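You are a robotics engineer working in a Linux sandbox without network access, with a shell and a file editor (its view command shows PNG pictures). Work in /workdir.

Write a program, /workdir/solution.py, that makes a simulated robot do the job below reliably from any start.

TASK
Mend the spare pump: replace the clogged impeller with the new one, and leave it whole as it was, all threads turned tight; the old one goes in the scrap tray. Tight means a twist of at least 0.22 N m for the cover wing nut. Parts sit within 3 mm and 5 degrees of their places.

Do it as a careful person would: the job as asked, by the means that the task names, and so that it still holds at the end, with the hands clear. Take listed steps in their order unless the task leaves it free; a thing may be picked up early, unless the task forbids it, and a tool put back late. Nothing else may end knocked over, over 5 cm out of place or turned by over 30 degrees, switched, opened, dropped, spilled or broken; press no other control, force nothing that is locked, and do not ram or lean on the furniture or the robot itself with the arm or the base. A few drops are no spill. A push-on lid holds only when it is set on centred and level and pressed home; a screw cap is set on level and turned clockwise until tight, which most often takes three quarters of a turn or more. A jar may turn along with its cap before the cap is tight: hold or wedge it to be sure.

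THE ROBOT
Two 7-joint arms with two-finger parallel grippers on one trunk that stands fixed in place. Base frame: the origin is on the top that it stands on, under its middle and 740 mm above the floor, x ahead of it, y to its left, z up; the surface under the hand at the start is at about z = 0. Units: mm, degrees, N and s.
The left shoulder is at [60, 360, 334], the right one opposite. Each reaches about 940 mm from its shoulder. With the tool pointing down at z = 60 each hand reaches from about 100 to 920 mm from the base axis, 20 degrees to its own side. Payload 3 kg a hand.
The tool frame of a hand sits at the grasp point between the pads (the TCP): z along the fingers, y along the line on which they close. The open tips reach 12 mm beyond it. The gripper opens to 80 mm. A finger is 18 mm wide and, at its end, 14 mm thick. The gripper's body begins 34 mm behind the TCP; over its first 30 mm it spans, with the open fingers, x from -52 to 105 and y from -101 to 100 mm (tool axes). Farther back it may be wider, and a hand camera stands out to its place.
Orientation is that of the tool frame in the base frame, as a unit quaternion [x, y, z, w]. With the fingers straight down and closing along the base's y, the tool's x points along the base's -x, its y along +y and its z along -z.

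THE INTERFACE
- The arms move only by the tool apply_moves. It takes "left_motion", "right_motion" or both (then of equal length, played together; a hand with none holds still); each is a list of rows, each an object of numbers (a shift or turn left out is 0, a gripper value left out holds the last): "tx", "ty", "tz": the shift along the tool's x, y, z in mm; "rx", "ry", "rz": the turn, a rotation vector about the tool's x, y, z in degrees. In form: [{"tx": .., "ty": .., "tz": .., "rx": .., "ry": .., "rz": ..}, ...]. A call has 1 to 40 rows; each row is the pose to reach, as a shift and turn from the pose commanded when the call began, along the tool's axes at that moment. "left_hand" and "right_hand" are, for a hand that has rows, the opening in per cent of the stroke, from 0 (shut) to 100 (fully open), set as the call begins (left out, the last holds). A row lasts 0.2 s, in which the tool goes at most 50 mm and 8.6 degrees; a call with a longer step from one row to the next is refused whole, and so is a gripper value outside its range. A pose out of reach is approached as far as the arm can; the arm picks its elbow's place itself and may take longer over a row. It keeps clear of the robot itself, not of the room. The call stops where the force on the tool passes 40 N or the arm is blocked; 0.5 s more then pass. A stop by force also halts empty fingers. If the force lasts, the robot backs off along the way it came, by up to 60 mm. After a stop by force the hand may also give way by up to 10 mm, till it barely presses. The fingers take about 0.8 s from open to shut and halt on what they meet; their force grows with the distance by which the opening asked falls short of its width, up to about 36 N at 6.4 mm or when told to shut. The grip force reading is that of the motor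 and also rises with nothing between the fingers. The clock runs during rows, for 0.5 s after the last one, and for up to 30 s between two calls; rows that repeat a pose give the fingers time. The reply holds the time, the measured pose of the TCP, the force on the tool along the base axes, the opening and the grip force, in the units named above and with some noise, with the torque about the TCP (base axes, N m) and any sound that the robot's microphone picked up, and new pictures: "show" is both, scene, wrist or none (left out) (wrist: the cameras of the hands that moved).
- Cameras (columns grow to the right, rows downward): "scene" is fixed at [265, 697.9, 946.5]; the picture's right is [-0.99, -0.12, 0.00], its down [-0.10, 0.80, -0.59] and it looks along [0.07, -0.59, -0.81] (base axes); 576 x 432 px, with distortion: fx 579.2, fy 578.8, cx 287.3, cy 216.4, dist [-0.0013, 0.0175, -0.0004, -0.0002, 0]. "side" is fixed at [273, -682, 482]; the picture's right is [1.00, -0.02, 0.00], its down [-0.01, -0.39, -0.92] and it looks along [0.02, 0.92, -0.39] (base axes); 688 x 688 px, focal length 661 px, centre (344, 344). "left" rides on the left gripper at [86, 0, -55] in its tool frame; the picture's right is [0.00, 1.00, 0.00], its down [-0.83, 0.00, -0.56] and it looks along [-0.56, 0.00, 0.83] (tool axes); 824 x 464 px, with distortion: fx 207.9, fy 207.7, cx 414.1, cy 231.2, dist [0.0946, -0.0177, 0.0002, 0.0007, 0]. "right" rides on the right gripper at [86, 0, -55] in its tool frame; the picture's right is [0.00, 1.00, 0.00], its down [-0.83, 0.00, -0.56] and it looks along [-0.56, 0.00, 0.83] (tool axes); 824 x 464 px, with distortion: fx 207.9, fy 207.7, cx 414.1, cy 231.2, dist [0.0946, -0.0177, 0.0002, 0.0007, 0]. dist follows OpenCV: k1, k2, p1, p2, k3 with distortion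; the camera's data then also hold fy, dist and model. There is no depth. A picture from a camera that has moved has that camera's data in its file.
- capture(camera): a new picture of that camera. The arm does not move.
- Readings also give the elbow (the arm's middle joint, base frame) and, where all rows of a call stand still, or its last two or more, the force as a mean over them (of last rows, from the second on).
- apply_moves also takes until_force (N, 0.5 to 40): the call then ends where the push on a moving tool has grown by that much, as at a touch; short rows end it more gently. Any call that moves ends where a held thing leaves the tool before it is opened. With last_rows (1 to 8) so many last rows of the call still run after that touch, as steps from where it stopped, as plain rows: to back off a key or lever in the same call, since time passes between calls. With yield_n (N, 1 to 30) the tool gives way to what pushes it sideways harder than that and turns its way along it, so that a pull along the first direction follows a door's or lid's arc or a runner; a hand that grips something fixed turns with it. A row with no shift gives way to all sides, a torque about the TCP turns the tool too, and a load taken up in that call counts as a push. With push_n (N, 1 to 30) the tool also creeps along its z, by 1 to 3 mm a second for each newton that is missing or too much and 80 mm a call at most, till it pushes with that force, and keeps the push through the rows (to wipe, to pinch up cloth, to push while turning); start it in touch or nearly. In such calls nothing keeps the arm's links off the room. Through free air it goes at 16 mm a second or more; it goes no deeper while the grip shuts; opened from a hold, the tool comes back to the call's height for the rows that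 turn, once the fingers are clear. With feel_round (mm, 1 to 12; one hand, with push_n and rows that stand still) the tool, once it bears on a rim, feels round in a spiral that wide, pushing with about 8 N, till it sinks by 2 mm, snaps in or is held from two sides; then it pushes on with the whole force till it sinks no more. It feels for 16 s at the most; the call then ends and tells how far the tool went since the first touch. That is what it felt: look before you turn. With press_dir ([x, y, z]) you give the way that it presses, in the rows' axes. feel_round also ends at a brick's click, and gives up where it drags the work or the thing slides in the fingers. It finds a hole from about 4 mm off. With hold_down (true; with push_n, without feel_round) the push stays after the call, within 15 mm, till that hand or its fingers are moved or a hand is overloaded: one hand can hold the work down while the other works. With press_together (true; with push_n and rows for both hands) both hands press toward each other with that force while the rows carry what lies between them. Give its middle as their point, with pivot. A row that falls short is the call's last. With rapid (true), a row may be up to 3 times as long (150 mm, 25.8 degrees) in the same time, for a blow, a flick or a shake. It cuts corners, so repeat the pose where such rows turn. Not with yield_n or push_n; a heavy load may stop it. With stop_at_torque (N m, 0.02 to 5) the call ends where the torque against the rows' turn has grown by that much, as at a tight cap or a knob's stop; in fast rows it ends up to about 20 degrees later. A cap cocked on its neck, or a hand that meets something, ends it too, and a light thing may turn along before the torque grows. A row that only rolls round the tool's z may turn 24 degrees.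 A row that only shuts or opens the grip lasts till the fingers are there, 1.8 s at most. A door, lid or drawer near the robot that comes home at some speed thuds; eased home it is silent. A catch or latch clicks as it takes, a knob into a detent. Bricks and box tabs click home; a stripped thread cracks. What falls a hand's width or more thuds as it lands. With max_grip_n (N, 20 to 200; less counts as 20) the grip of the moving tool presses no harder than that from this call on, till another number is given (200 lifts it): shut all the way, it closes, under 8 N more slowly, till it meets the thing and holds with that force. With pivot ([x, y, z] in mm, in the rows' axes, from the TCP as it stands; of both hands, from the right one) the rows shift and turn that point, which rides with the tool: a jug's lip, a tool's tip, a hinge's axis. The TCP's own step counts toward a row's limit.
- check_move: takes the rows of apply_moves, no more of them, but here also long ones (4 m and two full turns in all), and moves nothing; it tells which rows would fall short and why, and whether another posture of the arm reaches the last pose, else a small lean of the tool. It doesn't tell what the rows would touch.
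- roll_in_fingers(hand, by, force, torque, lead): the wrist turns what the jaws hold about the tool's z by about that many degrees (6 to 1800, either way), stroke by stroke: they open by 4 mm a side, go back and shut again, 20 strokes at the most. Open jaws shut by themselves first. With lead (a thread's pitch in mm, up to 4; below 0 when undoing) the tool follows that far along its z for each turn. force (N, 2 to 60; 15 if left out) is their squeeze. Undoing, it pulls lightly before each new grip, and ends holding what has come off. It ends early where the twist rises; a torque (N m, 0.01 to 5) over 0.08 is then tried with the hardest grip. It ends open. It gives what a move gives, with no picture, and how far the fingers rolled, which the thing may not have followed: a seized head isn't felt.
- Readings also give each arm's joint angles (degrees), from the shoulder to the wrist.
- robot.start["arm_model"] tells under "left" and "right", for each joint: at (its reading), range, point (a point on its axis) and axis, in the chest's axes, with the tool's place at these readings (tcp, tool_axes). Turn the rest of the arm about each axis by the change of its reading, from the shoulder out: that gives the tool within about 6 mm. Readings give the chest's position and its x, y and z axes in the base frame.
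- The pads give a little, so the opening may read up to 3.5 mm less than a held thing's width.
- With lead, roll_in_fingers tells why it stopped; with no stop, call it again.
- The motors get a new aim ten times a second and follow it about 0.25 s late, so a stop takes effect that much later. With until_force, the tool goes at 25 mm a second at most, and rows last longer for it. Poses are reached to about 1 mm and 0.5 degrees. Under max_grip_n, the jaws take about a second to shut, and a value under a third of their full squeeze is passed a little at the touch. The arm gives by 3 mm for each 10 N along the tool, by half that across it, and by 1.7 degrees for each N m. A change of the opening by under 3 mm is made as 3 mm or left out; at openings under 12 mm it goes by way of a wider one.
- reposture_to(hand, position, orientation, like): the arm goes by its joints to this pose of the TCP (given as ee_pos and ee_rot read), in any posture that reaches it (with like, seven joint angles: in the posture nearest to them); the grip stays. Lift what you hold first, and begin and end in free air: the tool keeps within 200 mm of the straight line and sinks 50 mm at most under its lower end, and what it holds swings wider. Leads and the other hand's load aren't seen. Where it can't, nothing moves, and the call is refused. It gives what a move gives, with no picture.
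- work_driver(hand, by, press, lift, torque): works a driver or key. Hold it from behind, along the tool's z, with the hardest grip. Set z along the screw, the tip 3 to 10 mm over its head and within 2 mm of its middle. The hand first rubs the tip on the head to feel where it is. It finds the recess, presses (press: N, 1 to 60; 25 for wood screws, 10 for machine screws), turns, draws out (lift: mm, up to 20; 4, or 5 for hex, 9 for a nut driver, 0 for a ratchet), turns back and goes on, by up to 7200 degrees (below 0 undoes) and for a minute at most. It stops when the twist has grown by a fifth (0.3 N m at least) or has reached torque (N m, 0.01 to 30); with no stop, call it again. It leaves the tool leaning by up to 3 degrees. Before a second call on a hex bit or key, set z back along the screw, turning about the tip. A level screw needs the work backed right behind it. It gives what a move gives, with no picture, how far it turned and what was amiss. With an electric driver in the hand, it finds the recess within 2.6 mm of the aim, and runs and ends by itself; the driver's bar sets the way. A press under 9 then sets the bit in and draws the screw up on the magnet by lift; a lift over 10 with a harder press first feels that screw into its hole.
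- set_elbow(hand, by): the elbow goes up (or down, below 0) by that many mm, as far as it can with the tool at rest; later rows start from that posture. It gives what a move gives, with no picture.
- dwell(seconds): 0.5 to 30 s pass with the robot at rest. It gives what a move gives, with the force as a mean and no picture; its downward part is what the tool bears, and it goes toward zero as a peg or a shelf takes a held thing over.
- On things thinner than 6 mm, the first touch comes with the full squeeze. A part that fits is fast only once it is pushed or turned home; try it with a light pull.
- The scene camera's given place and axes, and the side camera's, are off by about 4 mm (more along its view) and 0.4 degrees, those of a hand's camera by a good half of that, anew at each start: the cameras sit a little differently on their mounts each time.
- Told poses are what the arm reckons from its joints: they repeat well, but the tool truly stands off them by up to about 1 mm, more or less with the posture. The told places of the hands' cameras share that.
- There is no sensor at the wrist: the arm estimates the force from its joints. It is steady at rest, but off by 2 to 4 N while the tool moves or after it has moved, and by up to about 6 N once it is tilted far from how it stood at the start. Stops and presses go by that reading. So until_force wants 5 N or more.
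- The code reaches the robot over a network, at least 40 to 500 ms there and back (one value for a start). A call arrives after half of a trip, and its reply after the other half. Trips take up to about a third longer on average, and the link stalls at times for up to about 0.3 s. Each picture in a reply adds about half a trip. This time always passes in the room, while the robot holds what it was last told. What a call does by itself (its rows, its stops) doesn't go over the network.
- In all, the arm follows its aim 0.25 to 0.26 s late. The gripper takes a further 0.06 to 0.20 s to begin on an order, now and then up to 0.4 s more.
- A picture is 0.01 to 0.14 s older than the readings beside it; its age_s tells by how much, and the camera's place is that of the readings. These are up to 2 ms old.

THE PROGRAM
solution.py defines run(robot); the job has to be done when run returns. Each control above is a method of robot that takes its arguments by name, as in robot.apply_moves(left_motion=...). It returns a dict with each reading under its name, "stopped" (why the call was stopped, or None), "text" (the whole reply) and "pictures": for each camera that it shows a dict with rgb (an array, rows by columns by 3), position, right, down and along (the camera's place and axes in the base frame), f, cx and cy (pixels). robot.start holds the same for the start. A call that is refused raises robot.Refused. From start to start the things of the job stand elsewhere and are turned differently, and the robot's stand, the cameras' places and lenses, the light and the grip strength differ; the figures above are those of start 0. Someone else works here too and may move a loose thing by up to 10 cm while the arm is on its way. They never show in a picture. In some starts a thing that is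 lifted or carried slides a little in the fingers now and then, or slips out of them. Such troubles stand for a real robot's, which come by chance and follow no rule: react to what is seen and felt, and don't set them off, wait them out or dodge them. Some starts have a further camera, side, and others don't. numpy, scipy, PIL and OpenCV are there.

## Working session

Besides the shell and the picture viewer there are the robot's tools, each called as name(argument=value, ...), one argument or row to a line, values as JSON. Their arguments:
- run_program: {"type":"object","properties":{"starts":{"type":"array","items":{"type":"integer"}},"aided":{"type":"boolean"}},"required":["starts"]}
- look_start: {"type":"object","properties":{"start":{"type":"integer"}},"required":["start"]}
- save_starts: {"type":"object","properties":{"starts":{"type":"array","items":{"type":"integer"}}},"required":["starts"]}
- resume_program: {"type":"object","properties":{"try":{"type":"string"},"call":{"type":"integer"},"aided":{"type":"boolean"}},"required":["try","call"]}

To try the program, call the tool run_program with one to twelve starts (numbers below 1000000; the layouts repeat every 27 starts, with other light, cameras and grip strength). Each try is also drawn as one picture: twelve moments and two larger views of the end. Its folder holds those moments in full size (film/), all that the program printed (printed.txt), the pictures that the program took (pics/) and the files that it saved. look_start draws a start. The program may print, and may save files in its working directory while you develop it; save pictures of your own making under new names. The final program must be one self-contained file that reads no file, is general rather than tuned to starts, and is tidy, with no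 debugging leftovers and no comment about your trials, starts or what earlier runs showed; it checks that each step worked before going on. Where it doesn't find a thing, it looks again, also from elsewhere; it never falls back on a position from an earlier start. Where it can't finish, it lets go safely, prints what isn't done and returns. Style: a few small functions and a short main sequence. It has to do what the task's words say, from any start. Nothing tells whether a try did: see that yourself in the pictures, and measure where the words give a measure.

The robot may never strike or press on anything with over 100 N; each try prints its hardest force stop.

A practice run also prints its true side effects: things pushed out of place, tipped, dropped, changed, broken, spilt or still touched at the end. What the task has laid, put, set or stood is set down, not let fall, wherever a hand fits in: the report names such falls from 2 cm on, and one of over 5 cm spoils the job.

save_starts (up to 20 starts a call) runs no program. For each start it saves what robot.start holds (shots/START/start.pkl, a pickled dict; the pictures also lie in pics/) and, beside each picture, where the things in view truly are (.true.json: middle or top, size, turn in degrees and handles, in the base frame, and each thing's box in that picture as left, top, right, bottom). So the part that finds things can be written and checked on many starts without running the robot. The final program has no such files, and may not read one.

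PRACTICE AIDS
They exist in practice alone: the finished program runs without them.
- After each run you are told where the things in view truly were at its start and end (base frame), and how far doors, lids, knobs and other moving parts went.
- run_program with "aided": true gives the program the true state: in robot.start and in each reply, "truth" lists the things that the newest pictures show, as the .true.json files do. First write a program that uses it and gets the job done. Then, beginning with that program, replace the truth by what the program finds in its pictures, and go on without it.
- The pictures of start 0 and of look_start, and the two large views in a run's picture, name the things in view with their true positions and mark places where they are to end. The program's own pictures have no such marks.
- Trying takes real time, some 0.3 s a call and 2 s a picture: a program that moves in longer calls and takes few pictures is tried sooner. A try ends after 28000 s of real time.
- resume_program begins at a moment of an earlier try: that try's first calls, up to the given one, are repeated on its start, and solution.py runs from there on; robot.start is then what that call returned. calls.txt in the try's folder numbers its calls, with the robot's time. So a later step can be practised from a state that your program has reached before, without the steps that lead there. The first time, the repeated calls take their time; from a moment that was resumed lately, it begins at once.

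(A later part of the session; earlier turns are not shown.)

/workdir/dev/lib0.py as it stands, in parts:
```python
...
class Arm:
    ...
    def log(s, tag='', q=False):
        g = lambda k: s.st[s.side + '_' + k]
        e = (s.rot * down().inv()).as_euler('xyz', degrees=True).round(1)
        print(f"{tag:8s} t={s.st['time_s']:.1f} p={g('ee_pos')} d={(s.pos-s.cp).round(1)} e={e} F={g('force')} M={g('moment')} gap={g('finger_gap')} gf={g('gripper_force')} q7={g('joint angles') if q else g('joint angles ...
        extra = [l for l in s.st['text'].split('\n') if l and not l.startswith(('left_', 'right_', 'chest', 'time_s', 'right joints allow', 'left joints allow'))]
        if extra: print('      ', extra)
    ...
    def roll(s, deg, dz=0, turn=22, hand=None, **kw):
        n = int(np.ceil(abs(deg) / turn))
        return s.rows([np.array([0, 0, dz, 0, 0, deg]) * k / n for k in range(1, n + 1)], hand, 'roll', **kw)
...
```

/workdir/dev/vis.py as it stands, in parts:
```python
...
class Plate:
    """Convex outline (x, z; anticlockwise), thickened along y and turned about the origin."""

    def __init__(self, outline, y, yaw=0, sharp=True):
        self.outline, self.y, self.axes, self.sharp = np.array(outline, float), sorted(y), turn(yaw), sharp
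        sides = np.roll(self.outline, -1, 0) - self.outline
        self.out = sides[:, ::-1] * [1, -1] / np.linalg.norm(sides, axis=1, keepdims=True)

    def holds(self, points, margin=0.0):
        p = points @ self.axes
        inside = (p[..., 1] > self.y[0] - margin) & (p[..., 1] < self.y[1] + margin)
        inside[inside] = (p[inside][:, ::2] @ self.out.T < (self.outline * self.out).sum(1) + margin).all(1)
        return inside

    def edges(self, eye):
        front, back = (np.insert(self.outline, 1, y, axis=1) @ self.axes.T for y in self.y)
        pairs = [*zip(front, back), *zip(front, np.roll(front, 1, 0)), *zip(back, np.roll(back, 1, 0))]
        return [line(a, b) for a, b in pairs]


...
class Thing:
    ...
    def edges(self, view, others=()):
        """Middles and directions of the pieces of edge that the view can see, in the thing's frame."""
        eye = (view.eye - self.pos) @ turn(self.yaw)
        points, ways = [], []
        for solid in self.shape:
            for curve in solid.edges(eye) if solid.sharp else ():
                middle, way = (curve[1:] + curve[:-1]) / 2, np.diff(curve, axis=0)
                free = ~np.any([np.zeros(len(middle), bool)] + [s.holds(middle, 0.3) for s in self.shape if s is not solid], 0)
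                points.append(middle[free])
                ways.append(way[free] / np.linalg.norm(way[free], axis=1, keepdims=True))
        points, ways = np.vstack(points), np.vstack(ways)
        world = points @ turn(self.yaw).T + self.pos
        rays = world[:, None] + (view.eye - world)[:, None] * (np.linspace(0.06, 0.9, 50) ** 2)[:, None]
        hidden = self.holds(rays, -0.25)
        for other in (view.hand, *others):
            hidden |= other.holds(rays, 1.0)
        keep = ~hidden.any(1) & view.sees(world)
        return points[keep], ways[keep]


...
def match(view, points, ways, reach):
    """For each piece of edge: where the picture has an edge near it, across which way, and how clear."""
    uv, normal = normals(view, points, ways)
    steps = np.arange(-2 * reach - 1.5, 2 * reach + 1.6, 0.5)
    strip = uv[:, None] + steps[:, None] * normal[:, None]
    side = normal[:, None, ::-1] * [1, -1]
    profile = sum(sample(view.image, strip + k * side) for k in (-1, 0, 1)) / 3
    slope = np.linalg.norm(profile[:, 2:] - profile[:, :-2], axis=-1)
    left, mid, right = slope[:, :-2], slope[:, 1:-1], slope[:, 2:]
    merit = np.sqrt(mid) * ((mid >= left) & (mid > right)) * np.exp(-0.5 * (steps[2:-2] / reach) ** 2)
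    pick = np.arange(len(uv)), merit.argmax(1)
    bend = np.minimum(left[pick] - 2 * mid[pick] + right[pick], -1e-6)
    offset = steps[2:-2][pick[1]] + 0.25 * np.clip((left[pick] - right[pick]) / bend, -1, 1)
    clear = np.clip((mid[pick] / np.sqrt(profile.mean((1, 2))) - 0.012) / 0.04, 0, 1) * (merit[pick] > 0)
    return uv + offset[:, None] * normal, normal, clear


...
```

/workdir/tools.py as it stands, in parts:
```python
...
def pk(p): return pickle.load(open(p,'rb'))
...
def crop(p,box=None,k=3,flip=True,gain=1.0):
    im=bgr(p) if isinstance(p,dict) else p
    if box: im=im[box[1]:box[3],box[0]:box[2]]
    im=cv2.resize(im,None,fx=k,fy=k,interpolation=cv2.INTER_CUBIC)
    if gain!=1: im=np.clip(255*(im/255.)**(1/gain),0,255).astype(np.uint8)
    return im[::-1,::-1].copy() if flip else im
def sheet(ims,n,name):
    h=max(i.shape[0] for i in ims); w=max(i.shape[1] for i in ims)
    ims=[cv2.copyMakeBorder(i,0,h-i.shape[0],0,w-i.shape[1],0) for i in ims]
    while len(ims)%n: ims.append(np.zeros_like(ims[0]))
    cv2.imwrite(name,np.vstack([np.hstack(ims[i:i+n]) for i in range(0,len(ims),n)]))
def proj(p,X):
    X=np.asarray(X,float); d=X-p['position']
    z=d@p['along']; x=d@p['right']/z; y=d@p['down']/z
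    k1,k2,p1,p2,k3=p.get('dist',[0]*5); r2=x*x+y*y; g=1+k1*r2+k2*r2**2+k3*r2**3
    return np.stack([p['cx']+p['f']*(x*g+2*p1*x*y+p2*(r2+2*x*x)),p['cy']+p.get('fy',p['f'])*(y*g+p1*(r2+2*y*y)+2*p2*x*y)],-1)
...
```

```bash
mkdir -p /workdir/src && cd /workdir && cat > src/a_vision.py <<'EOF'
"""Mends the spare pump: takes it apart, swaps the impeller and builds it up again.

Every part is a small solid model whose edges are fitted to the pictures of a hand camera.
Lengths are in mm and angles in degrees, in the base frame; a yaw turns anticlockwise seen from above.
"""
from functools import cached_property

import cv2
import numpy as np
from scipy import ndimage
from scipy.spatial.transform import Rotation


# ---------------------------------------------------------------- solids

def spin(vector):
    return Rotation.from_rotvec(vector, degrees=True).as_matrix()


def turn(yaw):
    return spin([0, 0, yaw])


def up(z):
    return np.array([0.0, 0.0, z])


def fold(angle, near, period):
    """The angle, shifted by whole periods to lie nearest to another."""
    return near + (angle - near + period / 2) % period - period / 2


def grid(*ranges):
    return np.stack(np.meshgrid(*ranges, indexing='ij'), -1).astype(float)


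def line(a, b):
    return np.linspace(a, b, int(np.clip(np.linalg.norm(b - a) / 2, 1, 25)) + 1)


class Tube:
    """Upright cylinder, hollow if it has a bore. Only sharp solids have edges to look for."""

    def __init__(self, radius, z0, z1, bore=0.0, at=(0, 0), sharp=True):
        self.radius, self.z0, self.z1, self.bore, self.sharp = radius, z0, z1, bore, sharp
        self.at = np.array([*at, 0.0])

    def holds(self, points, margin):
        r = np.hypot(points[..., 0] - self.at[0], points[..., 1] - self.at[1])
        return ((r < self.radius + margin) & (r >= self.bore - margin * (self.bore > 0))
                & (points[..., 2] > self.z0 - margin) & (points[..., 2] < self.z1 + margin))

    def edges(self, eye):
        curves = []
        for r in filter(None, (self.radius, self.bore)):
            a = np.linspace(0, 2 * np.pi, int(np.clip(3 * r, 20, 90)))
            curves += [self.at + up(z) + r * np.c_[np.cos(a), np.sin(a), 0 * a] for z in (self.z0, self.z1)]
        x, y, _ = eye - self.at
        spread = np.arccos(self.radius / max(self.radius, np.hypot(x, y)))
        for a in np.arctan2(y, x) + np.array([-spread, spread]):
            foot = self.at + self.radius * np.array([np.cos(a), np.sin(a), 0])
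            curves.append(line(foot + up(self.z0), foot + up(self.z1)))
        return curves


class Plate:
    """Convex outline (x, z; anticlockwise), thickened along y and turned about the origin."""

    def __init__(self, outline, y, yaw=0, sharp=True):
        self.outline, self.y, self.axes, self.sharp = np.array(outline, float), sorted(y), turn(yaw), sharp
        sides = np.roll(self.outline, -1, 0) - self.outline
        self.out = sides[:, ::-1] * [1, -1] / np.linalg.norm(sides, axis=1, keepdims=True)

    def holds(self, points, margin):
        p = points @ self.axes
        inside = (p[..., 1] > self.y[0] - margin) & (p[..., 1] < self.y[1] + margin)
        inside[inside] = (p[inside][:, ::2] @ self.out.T < (self.outline * self.out).sum(1) + margin).all(1)
        return inside

    def edges(self, eye):
        front, back = (np.insert(self.outline, 1, y, axis=1) @ self.axes.T for y in self.y)
        pairs = [*zip(front, back), *zip(front, np.roll(front, 1, 0)), *zip(back, np.roll(back, 1, 0))]
        return [line(a, b) for a, b in pairs]


def box(x, y, z, yaw=0, sharp=True):
    return Plate([(x[0], z[0]), (x[1], z[0]), (x[1], z[1]), (x[0], z[1])], y, yaw, sharp)


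class Thing:
    """Solids at a pose."""

    def __init__(self, shape, pos=(0, 0, 0), axes=np.eye(3)):
        self.shape, self.pos, self.axes = shape, np.array(pos, float), axes

    @property
    def yaw(self):
        return np.degrees(np.arctan2(self.axes[1, 0], self.axes[0, 0]))

    @property
    def tilt(self):
        return np.degrees(np.arccos(np.clip(self.axes[2, 2], -1, 1)))

    def world(self, points):
        return points @ self.axes.T + self.pos

    def local(self, points):
        return (points - self.pos) @ self.axes

    def holds(self, points, margin=0.0):
        local = self.local(points)
        return np.any([solid.holds(local, margin) for solid in self.shape], 0)

    def outline(self):
        """Points along all its edges."""
        return self.world(np.vstack([curve for solid in self.shape for curve in solid.edges(up(1))]))

    def edges(self, view, others):
        """Middles and directions of the pieces of edge that the view can see, in the thing's frame."""
        points, ways = [], []
        for solid in filter(lambda s: s.sharp, self.shape):
            curves = solid.edges(self.local(view.eye))
            middle = np.vstack([(c[1:] + c[:-1]) / 2 for c in curves])
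            way = np.vstack([np.diff(c, axis=0) for c in curves])
            free = ~np.any([s.holds(middle, 0.3) & (s is not solid) for s in self.shape], 0)
            points.append(middle[free])
            ways.append(way[free] / np.linalg.norm(way[free], axis=1, keepdims=True))
        points, ways = np.vstack(points), np.vstack(ways)
        world = self.world(points)
        rays = world[:, None] + (view.eye - world)[:, None] * np.linspace(0.06, 0.9, 50)[:, None] ** 2
        keep = view.sees(world) & ~self.holds(rays, -0.25).any(1)
        for other in (view.hand, *others):
            keep[keep] = ~other.holds(rays[keep], 1.0).any(1)
        return points[keep], ways[keep]


def fingers(gap):
    return [box((-10, 10), (side * (gap / 2 + inner), side * (gap / 2 + outer)), z) for side in (1, -1)
            for inner, outer, z in ((0, 15, (-12, 8)), (0, 22, (8, 18)), (4, 29, (18, 34)))]


PALM = [box((-32, 32), (-102, 102), (34, 150))]
MOUNTS = [box((-108, -32), (-18, 18), (34, 110)), box((32, 54), (-30, 30), (40, 110))]


# ---------------------------------------------------------------- seeing

def sample(image, uv):
    flat = uv.reshape(-1, 2).astype(np.float32)
    values = cv2.remap(image, np.resize(flat, (len(flat) // 1000 + 1, 1000, 2)), None, cv2.INTER_LINEAR)
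    return values.reshape(-1, *image.shape[2:])[:len(flat)].reshape(uv.shape[:-1] + image.shape[2:])


class Camera:
    """What is learnt about a hand camera: how far it sits off its told pose, and how it shows the bench."""

    def __init__(self):
        self.mount, self.wood = np.zeros(6), None


class View:
    """A picture from a hand camera. The hand's frame is upright, with the camera toward its -x."""

    def __init__(self, picture, camera, hand):
        self.picture, self.camera, self.hand = picture, camera, hand
        self.told = np.array([picture[k] for k in ('right', 'down', 'along')])
        self.image = cv2.GaussianBlur(picture['rgb'].astype(np.float32) / 255, (0, 0), 0.6)
        if camera.wood is None:
            bench = grid(range(100, 500, 10), range(-350, 350, 10), [0])
            camera.wood = np.median(sample(self.image, self.project(bench[self.sees(bench)])), 0)

    @property
    def eye(self):
        return self.picture['position'] + self.camera.mount[:3] @ self.told

    def local(self, points):
        return (points - self.eye) @ (spin(self.camera.mount[3:]) @ self.told).T

    def project(self, points):
        p, lens = self.local(points), self.picture
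        x, y = (p[..., k] / np.maximum(p[..., 2], 1) for k in (0, 1))
        k1, k2, p1, p2, k3 = lens['dist']
        r2 = np.minimum(x * x + y * y, 4.5)
        gain = 1 + r2 * (k1 + r2 * (k2 + r2 * k3))
        return np.stack([lens['cx'] + lens['f'] * (x * gain + 2 * p1 * x * y + p2 * (r2 + 2 * x * x)),
                         lens['cy'] + lens['fy'] * (y * gain + 2 * p2 * x * y + p1 * (r2 + 2 * y * y))], -1)

    def sees(self, points):
        uv = self.project(points)
        return ((uv > 4) & (uv < np.array(self.image.shape[1::-1]) - 5)).all(-1) & (self.local(points)[..., 2] > 20)

    @cached_property
    def colours(self):
        """Masks of the colours that matter, judged against the bench's wood."""
        red, light, blue = np.moveaxis(np.log((self.image + 0.02) / (self.camera.wood + 0.02)), -1, 0)
        red, blue = red - light, blue - light
        masks = {'wood': (np.abs(red) < 0.11) & (np.abs(blue) < 0.12) & (light > -0.9) & (light < 0.35),
                 'teal': (red < -0.3) & (blue > 0.1), 'red': red > 0.35, 'brass': (blue < -0.14) & (red < 0.3),
                 'black': (light < -0.7) & (blue > 0.13) & (red > -0.32)}
        return {name: mask.astype(np.float32) for name, mask in masks.items()}

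    @cached_property
    def unhidden(self):
        mask = np.ones(self.image.shape[:2], np.float32)
        for solid in self.hand.shape:
            points = Thing([solid], self.hand.pos, self.hand.axes).outline()
            uv = self.project(points[self.local(points)[:, 2] > 20])
            cv2.fillConvexPoly(mask, cv2.convexHull(uv.astype(np.int32)), 0)
        return cv2.erode(mask, np.ones((9, 9)))

    def shows(self, colour, points):
        """For each point: whether it shows the colour, and whether it is in sight at all."""
        uv = self.project(points)
        seen = sample(self.unhidden, uv) * (self.local(points)[..., 2] > 20)
        return sample(self.colours[colour], uv) * seen, seen


def match(view, points, ways, reach):
    """For each piece of edge: where the picture has an edge near it, across which way, and how clear."""
    uv = view.project(points)
    along = view.project(points + 0.5 * ways) - uv
    along /= np.linalg.norm(along, axis=-1, keepdims=True) + 1e-9
    normal = along[:, ::-1] * [1, -1]
    steps = np.arange(-2 * reach - 1.5, 2 * reach + 1.6, 0.5)
    strip = uv[:, None] + steps[:, None] * normal[:, None]
    profile = sum(sample(view.image, strip + k * along[:, None]) for k in (-1, 0, 1)) / 3
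    slope = np.linalg.norm(profile[:, 2:] - profile[:, :-2], axis=-1)
    left, mid, right = slope[:, :-2], slope[:, 1:-1], slope[:, 2:]
    merit = np.sqrt(mid) * ((mid >= left) & (mid > right)) * np.exp(-0.5 * (steps[2:-2] / reach) ** 2)
    best = np.arange(len(uv)), merit.argmax(1)
    bend = np.minimum(left[best] - 2 * mid[best] + right[best], -1e-6)
    offset = steps[2:-2][best[1]] + 0.25 * np.clip((left[best] - right[best]) / bend, -1, 1)
    clear = np.clip((mid[best] / np.sqrt(profile.mean((1, 2)) + 1e-3) - 0.012) / 0.04, 0, 1) * (merit[best] > 0)
    return uv + offset[:, None] * normal, normal, clear


def fit(thing, views, slack, others=(), reaches=(3, 2, 1.2, 1), calibrate=False):
    """Moves the thing till its edges lie on those in the views, and returns the share of them that do.

    slack tells how freely it shifts along and turns about the axes of the first view's hand.
    """
    pos, axes, frame, camera = thing.pos, thing.axes, views[0].hand.axes, views[0].camera
    x = np.r_[np.zeros(6), camera.mount if calibrate else []]
    sigma = np.maximum(np.r_[slack, 2.5, 2.5, 5, 0.25, 0.25, 0.25][:len(x)], 0.003)

    def place(x):
        thing.pos, thing.axes = pos + frame @ x[:3], spin(frame @ x[3:6]) @ axes
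        if calibrate:
            camera.mount = x[6:]

    def misses(x):
        place(x)
        return np.concatenate([((v.project(thing.world(p)) - uv) * normal).sum(1) for v, p, uv, normal, _ in found])

    for reach in reaches:
        place(x)
        pieces = [(view, *thing.edges(view, others)) for view in views]
        found = [(v, p, *match(v, thing.world(p), w @ thing.axes.T, reach)) for v, p, w in pieces if len(p) > 8]
        if not found:
            return 0.0
        clear = np.concatenate([f[-1] for f in found])
        for scale in (1.0, 0.5, 0.5):
            miss = misses(x)
            weight = np.sqrt(clear / (1 + (miss / (scale * reach)) ** 2))
            slopes = np.array([(misses(x + 0.01 * e) - miss) / 0.01 for e in np.eye(len(x))]).T
            x = x - np.linalg.lstsq(np.vstack([slopes * weight[:, None], np.diag(1 / sigma)]),
                                    np.r_[miss * weight, x / sigma], rcond=None)[0]
    return float(np.mean(clear * (np.abs(misses(x)) < 1.0)))


def blobs(views, colour, radius, z, count):
    """The likeliest places at a height for a patch of this colour and size."""
    points = grid(np.arange(0, 660, 2.5), np.arange(-620, 620, 2.5), [z])[:, :, 0]
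    shown, seen = np.sum([view.shows(colour, points) for view in views], 0)
    share = (shown / np.maximum(seen, 1)) ** 2
    heat = ndimage.gaussian_filter(share, radius / 4.5) - ndimage.gaussian_filter(share, radius / 2)
    peaks = (heat == ndimage.maximum_filter(heat, int(radius / 2) + 3)) & (heat > 0.03)
    return points[peaks][np.argsort(-heat[peaks])[:count]]


class Room:
    """Whatever stands on the bench: all space through which no view sees wood."""
    CELL, CORNER = 6, np.array([-60, -660, 9])

    def __init__(self, views):
        cells = self.CORNER + self.CELL * grid(range(135), range(221), range(24))
        filled = np.all([view.shows('wood', cells)[0] < 0.7 for view in views], 0)
        filled = ndimage.binary_opening(filled, np.ones((2, 2, 1)))
        self.filled = np.logical_or.accumulate(filled[..., ::-1], 2)[..., ::-1]
        self.places = cells[:, :, 0, :2]

    def clear(self, pos, radius):
        self.filled[np.linalg.norm(self.places - pos[:2], axis=-1) < radius] = False

    def distances(self, things):
        """A function that tells how far points lie from all that stands there, these things included."""
        filled = self.filled.copy()
        for thing in things:
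            for x, y, z in np.clip(np.round((thing.outline() - self.CORNER) / self.CELL).astype(int), 0, 220):
                filled[min(x, 134), y, :z + 1] = True
        field = self.CELL * (ndimage.distance_transform_edt(~filled) - 0.5)
        return lambda points: ndimage.map_coordinates(
            field, np.moveaxis((points - self.CORNER) / self.CELL, -1, 0), order=1, mode='nearest')
EOF
cat > src/b_parts.py <<'EOF'


# ---------------------------------------------------------------- the things of the job

STUDS = [np.array([0, y, 0.0]) for y in (68, -68)]
CASING = [Tube(55.75, 55, 86, 42.7), Tube(50, 4, 66, sharp=False), box((-73.8, 73.8), (-73.8, 73.8), (0, 7)),
          box((-11.1, 11.1), (50, 78.5), (71, 86)), box((-11.1, 11.1), (-78.5, -50), (71, 86)),
          box((50, 105), (-15, 15), (57, 87), sharp=False), box((-72, -45), (-24, 24), (15, 50), sharp=False)]
PINS = [Tube(4.9, 66, 104.3)] + [Tube(3.9, 86, 104.1, at=stud[:2]) for stud in STUDS]
COVER = [Tube(55.75, 6, 14), Tube(18.9, 14, 51, 14.2),
         box((-11.9, 11.9), (50, 81.4), (6, 14)), box((-11.9, 11.9), (-81.4, -50), (6, 14))]
WING = [(6.5, 0), (8, 0), (19.1, 13.4), (19.1, 18.3), (17.1, 22), (11, 22), (6.5, 11)]
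NUT = [Tube(8.4, 0, 10.7, 4.1), Plate(WING, (-1.9, 1.9)), Plate(WING, (-1.9, 1.9), 180)]
CAP = [Tube(10.4, 0, 15.6)]
IMPELLER = [Tube(35.9, 0, 3), Tube(10.9, 3, 29.9, 5.3)] + [
    box((10, 34.9), (-5.35, -2.85), (3, 11.6), yaw) for yaw in range(0, 360, 60)]
TRAY = [box((-75, 75), (-60, 60), (0, 4), sharp=False)] + [
    box(x, y, (0, 28), yaw) for yaw in (0, 180) for x, y in (((-75, 75), (57, 60)), ((72, 75), (-60, 60)))]
EOF
cat > vt.py <<'EOF'
from tools import *
import time
exec(open('/workdir/src/a_vision.py').read()); exec(open('/workdir/src/b_parts.py').read())
np.set_printoptions(suppress=True, precision=2, linewidth=200)
FLIP = np.diag([-1., 1, -1])
def view(f, cam, gap=80):
    p = pk(f); return View(p, cam, Thing(fingers(p.get('gap', gap)) + PALM, p['ee_pos'], Rotation.from_quat(p['ee_rot']).as_matrix() @ FLIP))
def tr(v, name): return [t for t in v.picture['truth'] if t['name'] == name]
def overlay(v, things, k=4, box=None, pad=15, gain=1.4, size=None):
    pts = []
    for t in things:
        p, w = t.edges(v, [o for o in things if o is not t]); pts.append(v.project(t.world(p)))
    pts = np.vstack(pts)
    if box is None: box = np.r_[np.maximum(pts.min(0) - pad, 0), np.minimum(pts.max(0) + pad, [824, 464])].astype(int)
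    if size: k = size / max(box[2] - box[0], box[3] - box[1])
    im = crop(v.picture, tuple(box), k, False, gain)
    for u in (pts - box[:2] + 0.5) * k - 0.5: cv2.circle(im, tuple(np.round(u * 16).astype(int)), 20, (255, 0, 255), -1, cv2.LINE_AA, 4)
    return im[::-1, ::-1].copy()
EOF
cat > t6.py <<'EOF'
from vt import *
ims=[]
for s in (7,12,13,14,16,18,20,21,22,24,25,32):
    cl,cr=Camera(),Camera(); d=f'runs/017_start{s}/'
    V=[view(d+'sL.pkl',cl),view(d+'sR.pkl',cr)]
    T={t['name']:t for v in V for t in v.picture['truth']}
    t0=time.time()
    out=[]
    for name,col,r,z in (('pump cover','teal',56,90),('new impeller','brass',36,6),('scrap','red',70,12)):
        c=np.array(T[name].get('centre',T[name].get('top')))
        b=blobs(V,col,r,z,3); out.append([np.round(x[:2]-c[:2]).astype(int).tolist() for x in b])
    t1=time.time()
    cw=cl if s==25 else cr
    room=Room(V+[view(d+n+'.pkl',cw) for n in ('s2','s3','c0','c1','c3')])
    print(s,out,round(t1-t0,2),round(time.time()-t1,2))
    h=room.filled.sum(2)
    im=cv2.applyColorMap((h*255/24).astype(np.uint8),cv2.COLORMAP_JET)[::-1,::-1]
    ims.append(cv2.resize(im,None,fx=2.2,fy=2.2,interpolation=cv2.INTER_NEAREST))
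sheet(ims,3,'v/a.png')
EOF
python3 t6.py
```

```text
7 [[[8, 2], [305, 75], [430, 115]], [[6, 1], [391, -449], [16, -532]], [[3, 1], [218, -629]]] 0.12 0.4
12 [[[2, 8], [275, 88], [412, 8]], [[2, 2], [462, -661], [502, -806]], [[0, 2], [244, -626]]] 0.11 0.34
13 [[[0, 5], [255, 25], [232, -115]], [[0, 2], [104, -578], [477, -580]], [[0, 2], [326, -621], [223, -621]]] 0.12 0.33
14 [[[5, 5], [462, 202], [275, 78]], [[1, 4], [374, -414], [-2, -434]], [[2, 2], [204, -548]]] 0.12 0.34
16 [[[0, 5], [302, 12], [288, -128]], [[1, 0], [471, -470], [511, -618]], [[-2, -1]]] 0.11 0.34
18 [[[2, 5], [412, 82], [242, -25]], [[5, -3], [462, -658], [75, -730]], [[3, 2]]] 0.12 0.33
20 [[[0, 2], [240, 108], [362, 45]], [[314, -951], [-96, -931], [284, -878]], [[0, -3], [394, -593]]] 0.12 0.34
21 [[[5, 2], [305, 38], [412, -48]], [[4, -4], [442, -617], [479, -752]], [[3, -3]]] 0.12 0.33
22 [[[5, 5], [225, 110], [300, -20]], [[4, 0], [431, -513], [51, -516]], [[2, -1]]] 0.12 0.35
24 [[[2, 8], [210, 150], [288, 80]], [[0, 2], [430, -510], [58, -518]], [[2, 2], [64, -543], [216, 244]]] 0.11 0.36
25 [[[2, -5], [318, 45], [288, -108]], [[8, 6], [-2, -522], [-146, -502]], [[4, -9]]] 0.12 0.33
32 [[[0, 8], [185, 105], [275, 32]], [[-2, 0], [-39, -530], [334, -523]], [[4, 0], [124, -548]]] 0.11 0.33
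```

View /workdir/v/a.png

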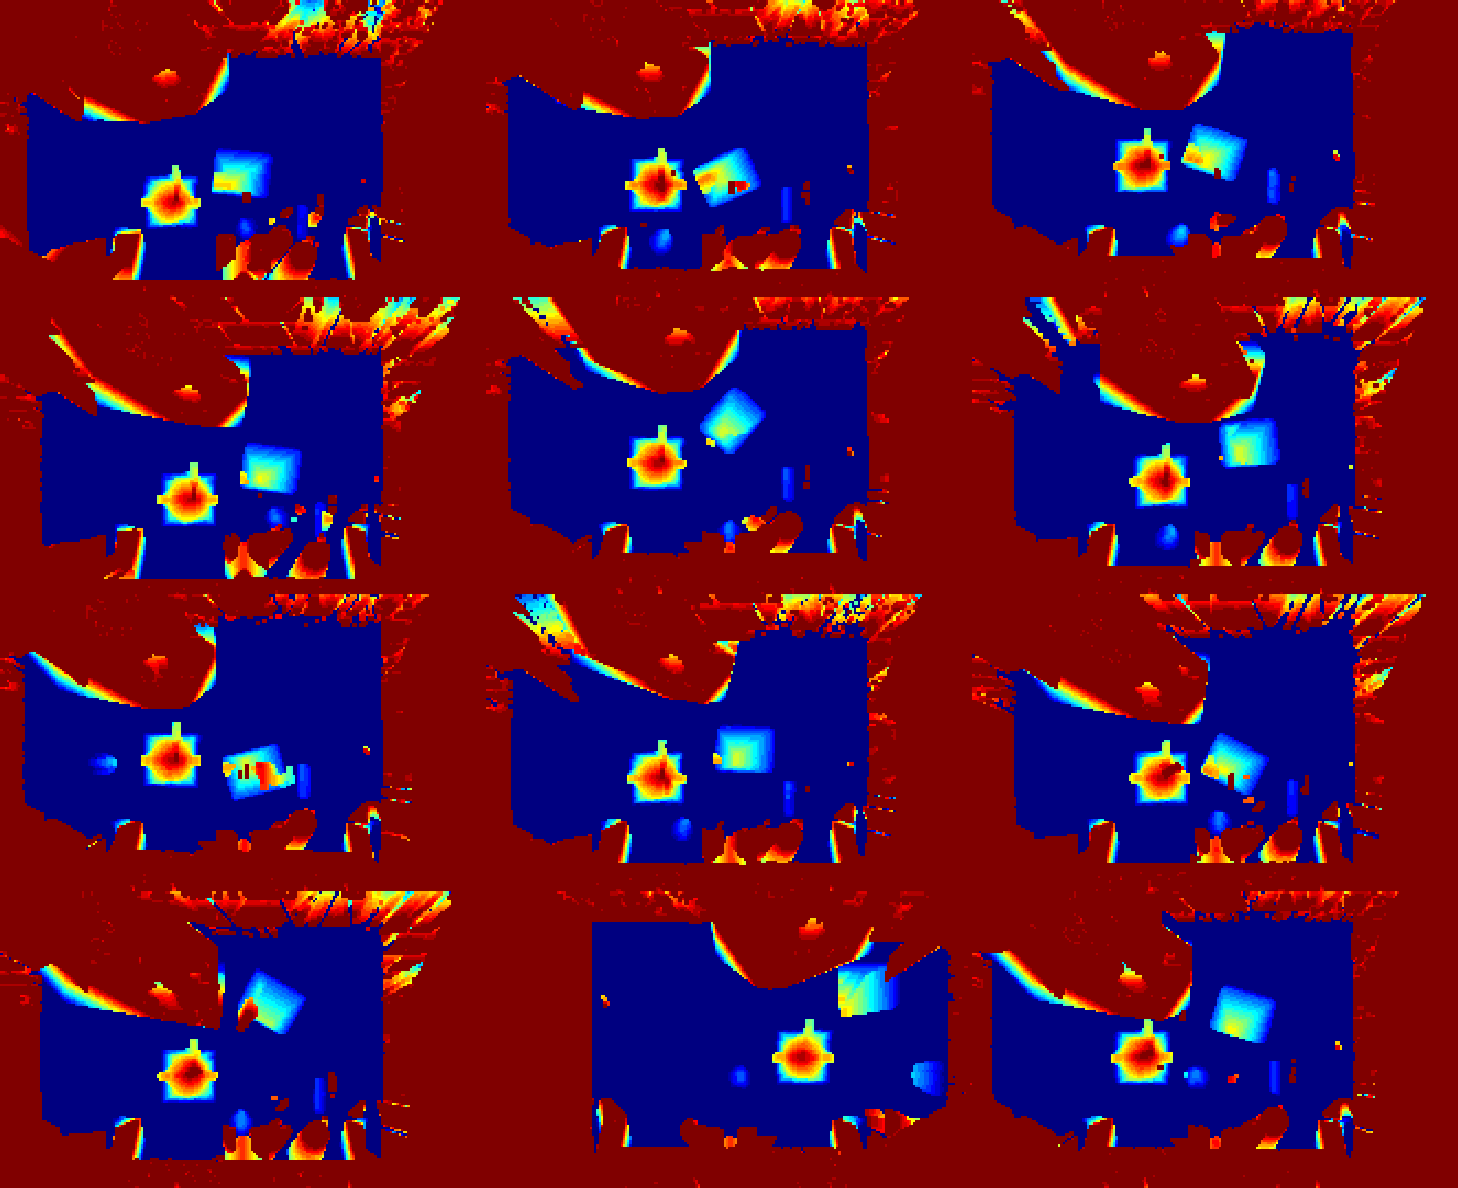

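```bash
cd /workdir && python3 -c "
from vt import *
ims=[]
d='runs/017_start20/'
cl,cr=Camera(),Camera()
V=[view(d+'sL.pkl',cl),view(d+'sR.pkl',cr),view(d+'s2.pkl',cr),view(d+'i0.pkl',cr)]
for v in V:
    c=v.colours
    m=np.zeros((464,824,3),np.uint8)
    for k,col in dict(wood=(60,60,60),teal=(200,200,0),red=(0,0,255),brass=(0,255,255),black=(255,0,255)).items(): m[c[k]>0]=col
    m[v.unhidden==0]//=3
    ims+=[bgr(v.picture),m]
sheet(ims,2,'v/a.png')"
```

```text
(no output)
```

View /workdir/v/a.png

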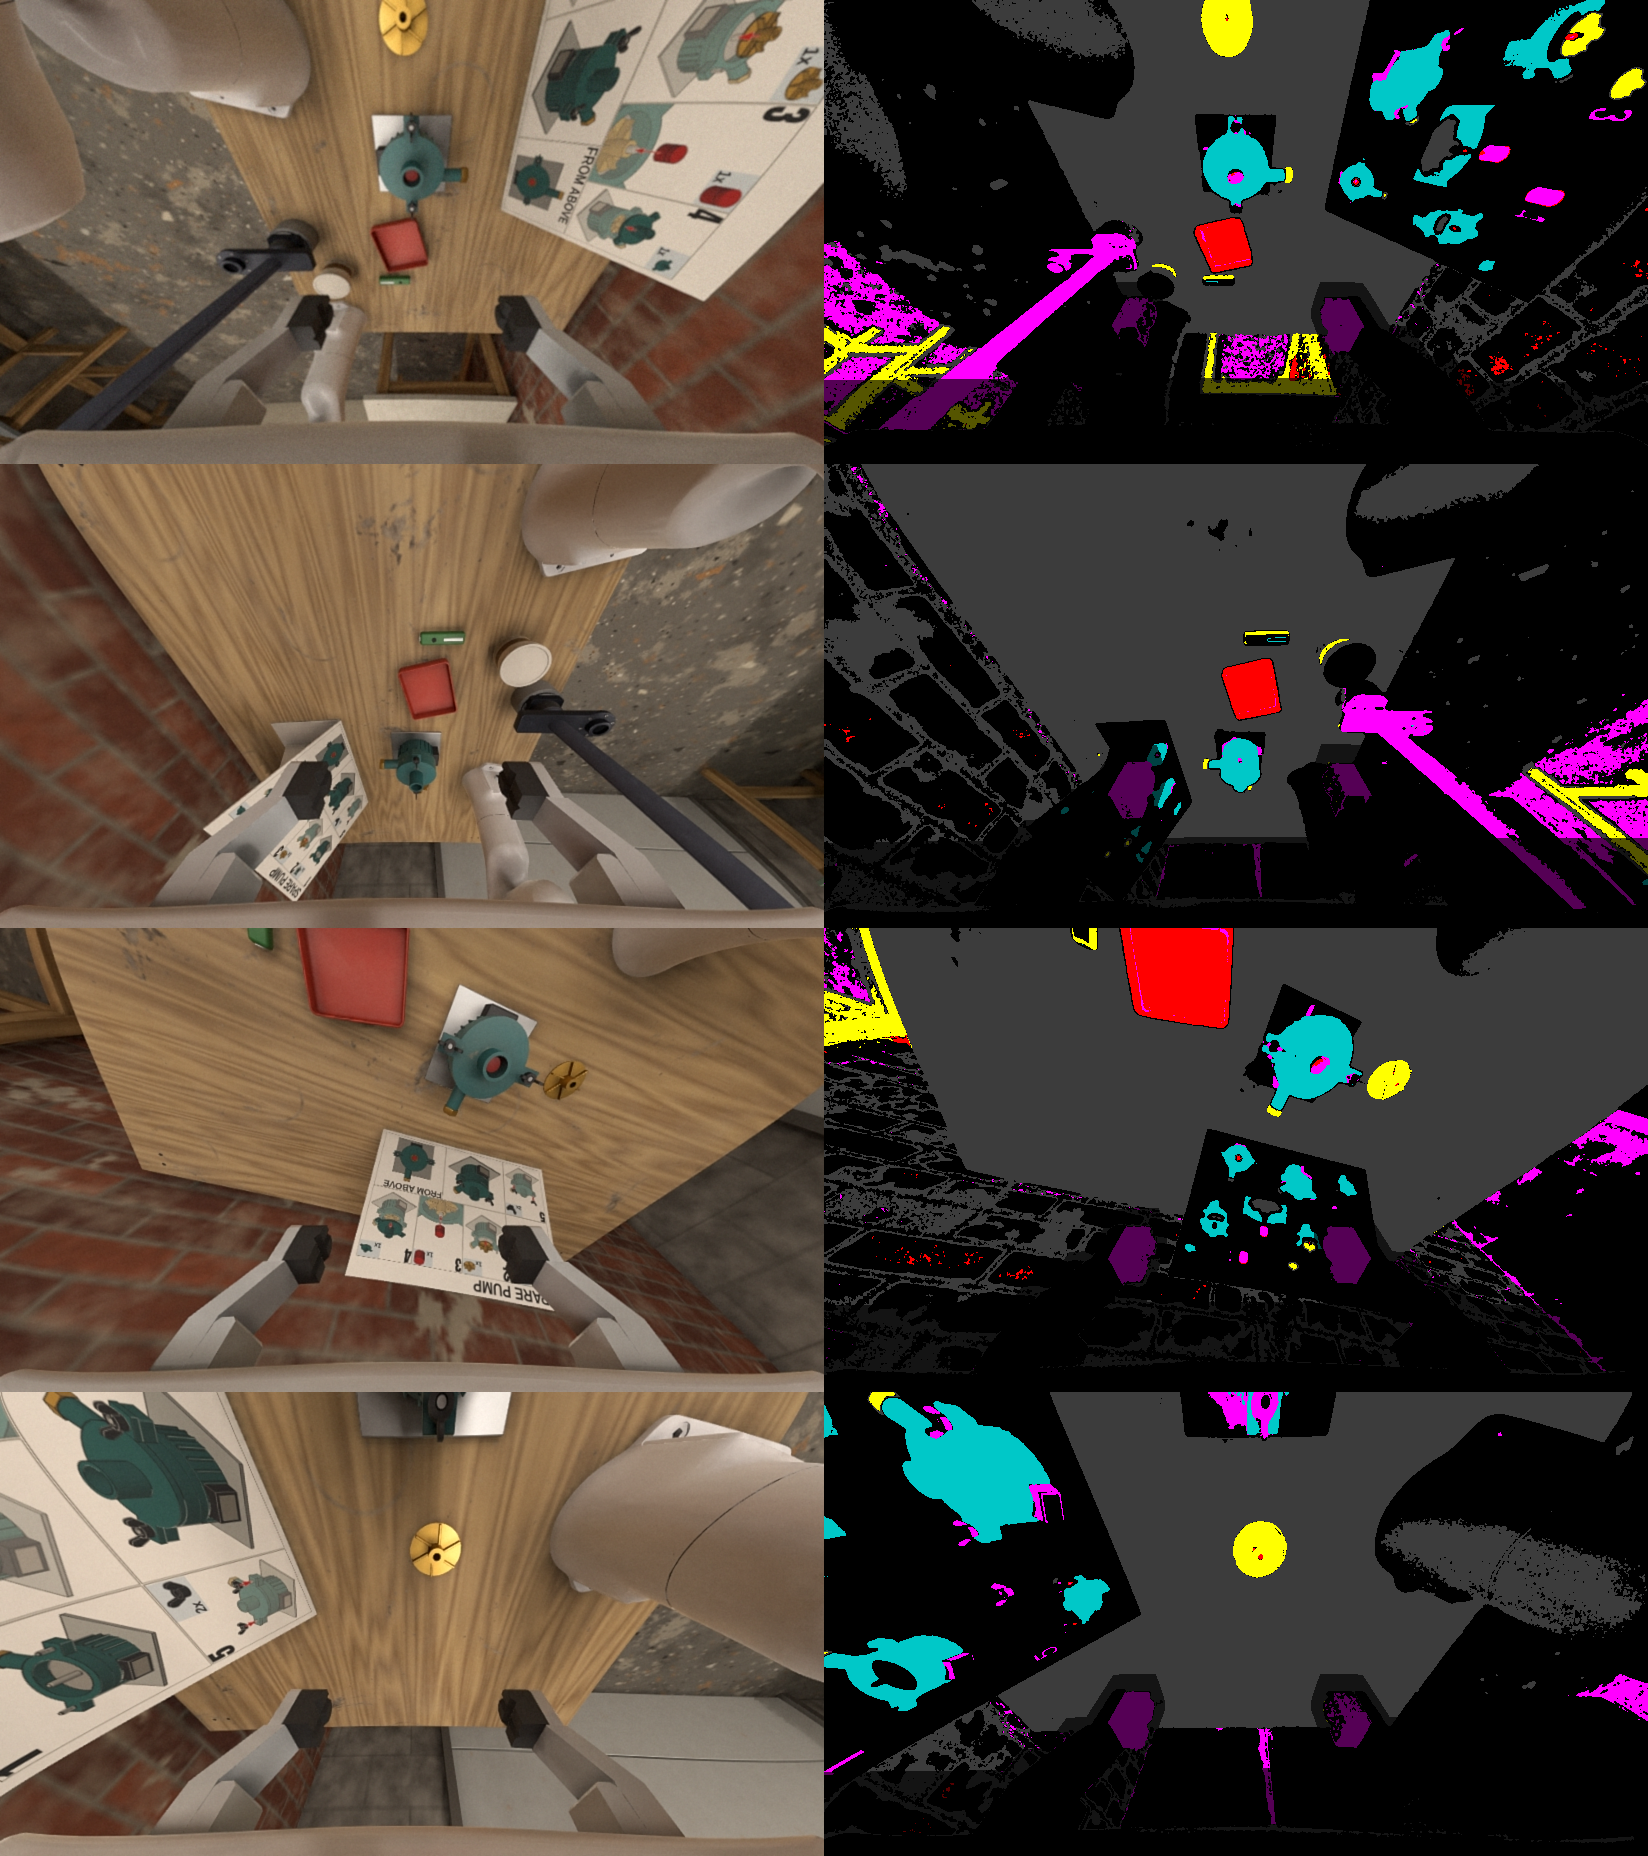

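```bash
cd /workdir && python3 - <<'EOF'
s=open('src/a_vision.py').read()
i=s.index('def blobs(')
s=s[:i]+'''def blobs(views, part, count=3):
    """The likeliest places on the bench for a part: patches of its colour and size with wood round them."""
    points = grid(np.arange(-40, 680, 2.5), np.arange(-640, 640, 2.5), [part.level])[:, :, 0]
    shown, seen = np.sum([view.shows(part.colour, points) for view in views], 0)
    share = shown / np.maximum(seen, 1)
    wood = np.max([view.shows('wood', points)[0] for view in views], 0)
    size = part.radius / 2.5
    heat = ndimage.gaussian_filter(share, 0.55 * size) - ndimage.gaussian_filter(share, 1.25 * size)
    heat *= ndimage.gaussian_filter(wood, 1.5 * size + 8) ** 2
    peaks = (heat == ndimage.maximum_filter(heat, int(2 * size) + 3)) & (heat > 0.015)
    return points[peaks][np.argsort(-heat[peaks])[:count]] - up(part.level)


class Room:
    """Whatever stands on the bench: all space through which no view has seen the wood or the red tray."""
    CELL, CORNER, SIZE = 6, np.array([-60, -660, 9]), np.array([135, 221, 24])

    def __init__(self):
        self.cells = self.CORNER + self.CELL * grid(*map(range, self.SIZE))
        self.filled = np.ones(self.SIZE, bool)

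    def carve(self, view):
        cells = self.cells[self.filled]
        self.filled[self.filled] = view.shows('wood', cells)[0] + view.shows('red', cells)[0] < 0.7

    def distances(self, things, spare=None):
        """A function that tells how far points lie from all that stands there, these things included."""
        filled = ndimage.binary_opening(self.filled, np.ones((2, 2, 1)))
        if spare:
            filled[np.linalg.norm(self.cells[:, :, 0, :2] - spare.pos[:2], axis=-1) < spare.radius + 12] = False
        for thing in things:
            index = np.round((thing.outline() - self.CORNER) / self.CELL).astype(int)
            filled[tuple(np.clip(index, 0, self.SIZE - 1).T)] = True
        filled = np.logical_or.accumulate(filled[..., ::-1], 2)[..., ::-1]
        field = self.CELL * (ndimage.distance_transform_edt(~filled) - 0.5)
        return lambda points: ndimage.map_coordinates(
            field, np.moveaxis((points - self.CORNER) / self.CELL, -1, 0), order=1, mode='nearest')
'''
open('src/a_vision.py','w').write(s)
EOF
cat > src/b_parts.py <<'EOF'


# ---------------------------------------------------------------- the things of the job

def cover_shape(z):
    lugs = [box((-11.9, 11.9), (50, 81.4), (z + 6, z + 14), yaw) for yaw in (0, 180)]
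    return [Tube(55.75, z + 6, z + 14), Tube(18.9, z + 14, z + 51, 14.2)] + lugs


CASING = [Tube(55.75, 55, 86, 42.7), Tube(50, 4, 66, sharp=False), box((-73.8, 73.8), (-73.8, 73.8), (0, 7)),
          box((50, 105), (-15, 15), (57, 87), sharp=False), box((-72, -45), (-24, 24), (15, 50), sharp=False),
          box((-11.1, 11.1), (50, 78.5), (71, 86)), box((-11.1, 11.1), (50, 78.5), (71, 86), 180)]
OPEN_PUMP = CASING + [Tube(4.9, 66, 104.3), Tube(3.9, 86, 104.1, at=(0, 68)), Tube(3.9, 86, 104.1, at=(0, -68))]
CLOSED_PUMP = CASING + cover_shape(80)
WING = [(6.5, 0), (8, 0), (19.1, 13.4), (19.1, 18.3), (17.1, 22), (11, 22), (6.5, 11)]
NUT = [Tube(8.4, 0, 10.7, 4.1), Plate(WING, (-1.9, 1.9)), Plate(WING, (-1.9, 1.9), 180)]
IMPELLER = [Tube(35.9, 0, 3), Tube(10.9, 3, 29.9, 5.3)] + [
    box((10, 34.9), (-5.35, -2.85), (3, 11.6), yaw) for yaw in range(0, 360, 60)]
TRAY = [box((-75, 75), (-60, 60), (0, 4), sharp=False)] + [
    box(x, y, (0, 28), yaw) for yaw in (0, 180) for x, y in (((-75, 75), (57, 60)), ((72, 75), (-60, 60)))]


class Part(Thing):
    """A thing to be found: a patch of colour of some radius at some level, alike after a turn by its period.

    It is gripped at a height over its foot, where it has a width. On the pump its foot lies at its seat.
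    """

    def __init__(self, name, shape, colour, radius, level, period, grip=0, width=0, opening=0, seat=(0, 0, 0)):
        super().__init__(shape)
        self.name, self.colour, self.radius, self.level, self.period = name, colour, radius, level, period
        self.grip, self.width, self.opening, self.seat = grip, width, opening, np.array(seat, float)
        self.host = None
EOF
cat > t6.py <<'EOF'
from vt import *
ims=[]
P=dict(pump=Part('pump',CLOSED_PUMP,'teal',56,90,360),imp=Part('i',IMPELLER,'brass',36,6,60),tray=Part('t',TRAY,'red',70,12,180))
for s in (7,12,13,14,16,18,20,21,22,24,25,32):
    cl,cr=Camera(),Camera(); d=f'runs/017_start{s}/'
    V=[view(d+'sL.pkl',cl),view(d+'sR.pkl',cr)]
    T={t['name']:t for v in V for t in v.picture['truth']}
    t0=time.time()
    out=[]
    for name,k in (('pump cover','pump'),('new impeller','imp'),('scrap','tray')):
        c=np.array(T[name].get('centre',T[name].get('top')))
        b=blobs(V,P[k]); out.append([np.round(x[:2]-c[:2]).astype(int).tolist() for x in b])
    t1=time.time()
    cw=cl if s==25 else cr
    room=Room()
    for v in V+[view(d+n+'.pkl',cw) for n in ('s2','s3','c0','c1','c3','i0')]: room.carve(v)
    print(s,out,round(t1-t0,2),round(time.time()-t1,2))
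    f=room.distances([])
    h=(f(room.cells)<0).sum(2)
    im=cv2.applyColorMap((h*255/24).astype(np.uint8),cv2.COLORMAP_JET)[::-1,::-1]
    ims.append(cv2.resize(im,None,fx=2.2,fy=2.2,interpolation=cv2.INTER_NEAREST))
sheet(ims,3,'v/a.png')
EOF
python3 t6.py
cat > t7.py <<'EOF'
from vt import *
ims=[]
for s in (7,12,16,20,22,25):
    cr=Camera(); d=f'runs/017_start{s}/'
    view(d+('sL' if s==25 else 'sR')+'.pkl',cr)
    V=[view(d+n+'.pkl',cr) for n in ('s3','c0','c1','c3')]
    c=tr(V[0],'pump cover')[0]['centre']
    pump=Thing(CLOSED_PUMP,[c[0],c[1],0]); nuts=[Thing(NUT,[c[0],c[1]+y,94],turn(90)) for y in (68,-68)]
    t0=time.time(); q=fit(pump,V,(20,20,0,0,0,20),nuts,(5,3,2,1.2,1),True); t1=time.time()
    V=[view(d+n+'.pkl',cr) for n in ('s3','i0','s2')]
    t=[x for v in V for x in tr(v,'scrap')][0]
    tray=Thing(TRAY,[*t['top'][:2],0],turn(t['yaw']))
    V=[v for v in V if v.sees(tray.pos)]
    q2=fit(tray,V,(20,20,0,0,0,20),[pump]); print(s,q,t1-t0,cr.mount,q2,tray.pos-t['top'],tray.yaw-t['yaw'],time.time()-t1)
    ims.append(overlay(V[0],[tray],size=480))
sheet(ims,3,'v/b.png')
EOF
python3 t7.py
```

```text
7 [[[10, 2], [302, -80], [288, 70]], [[4, -2], [31, -144], [-112, -122]], [[6, -14]]] 0.27 0.53
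12 [[[2, 12], [255, -65], [258, 85]], [[-1, -1], [96, -338], [-36, -304]], [[7, -14]]] 0.26 0.44
13 [[[-2, 10], [228, -132], [238, 25]], [[2, 2], [0, -216], [140, -256]], [[-4, -16]]] 0.27 0.44
14 [[[5, 8], [392, -205], [260, 80]], [[-2, 1], [-146, -72], [-14, -112]], [[2, -16], [400, 110]]] 0.26 0.42
16 [[[0, 2], [285, -150], [282, 12]], [[4, 2], [144, -153], [1, -123]], [[-2, -8]]] 0.26 0.38
18 [[[2, 5], [212, -188], [228, -20]], [[0, -3], [108, -338], [-32, -308]], [[-2, -18]]] 0.25 0.39
20 [[[-2, 5], [215, -45], [382, -125]], [[-6, -6], [-186, -518], [-40, -556]], [[2, -13]]] 0.25 0.4
21 [[[8, 0], [432, -258], [288, 40]], [[2, -7], [-48, -260], [79, -292]], [[0, -18]]] 0.26 0.38
22 [[[0, 10], [342, -165], [432, -275]], [[1, 0], [-69, -163], [78, -196]], [[0, -18], [398, 134]]] 0.26 0.41
24 [[[-2, 8], [318, -108], [195, 152]], [[3, 2], [-62, -173], [88, -203]], [[-4, -16]]] 0.27 0.42
25 [[[2, -2], [275, -112], [292, 40]], [[6, 6], [4, -520], [-142, -502]], [[-9, -32]]] 0.27 0.41
32 [[[-10, 8], [320, -150], [172, 105]], [[-4, -3], [-142, -173], [-6, -210]], [[1, -18]]] 0.26 0.43
7 0.8699133396148682 0.37306809425354004 [ 1.93  2.54 -1.64  0.18 -0.26 -0.12] 0.7554348111152649 [-0.8   0.26 -4.  ] -0.0674307581100635 0.057044029235839844
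12 0.8916025161743164 0.35753512382507324 [-1.82 -2.31  0.01 -0.05  0.01 -0.03] 0.8913043737411499 [-0.11 -0.22 -4.  ] 0.1506985708396087 0.03649020195007324
16 0.8925501108169556 0.36347508430480957 [-0.24 -1.15 -0.41  0.1  -0.01 -0.02] 0.6895241737365723 [ 0.85 -0.19 -4.  ] 0.13560156265521783 0.05834794044494629
20 0.8868149518966675 0.35022687911987305 [ 0.02 -2.48  4.3   0.39  0.03  0.04] 0.9180327653884888 [ 0.82 -1.2  -3.99] 0.19646687656921813 0.03210592269897461
22 0.9002717137336731 0.36817240715026855 [ 0.51 -0.86 -0.1  -0.   -0.22 -0.15] 0.7472826242446899 [ 0.07  0.27 -4.  ] -0.08490456797497359 0.05940413475036621
25 0.9073119759559631 0.35076236724853516 [-0.88  0.16  1.68  0.11  0.09  0.05] 0.8694177269935608 [-3.05 -0.18 -4.  ] 0.17915904336425115 0.08170461654663086
```

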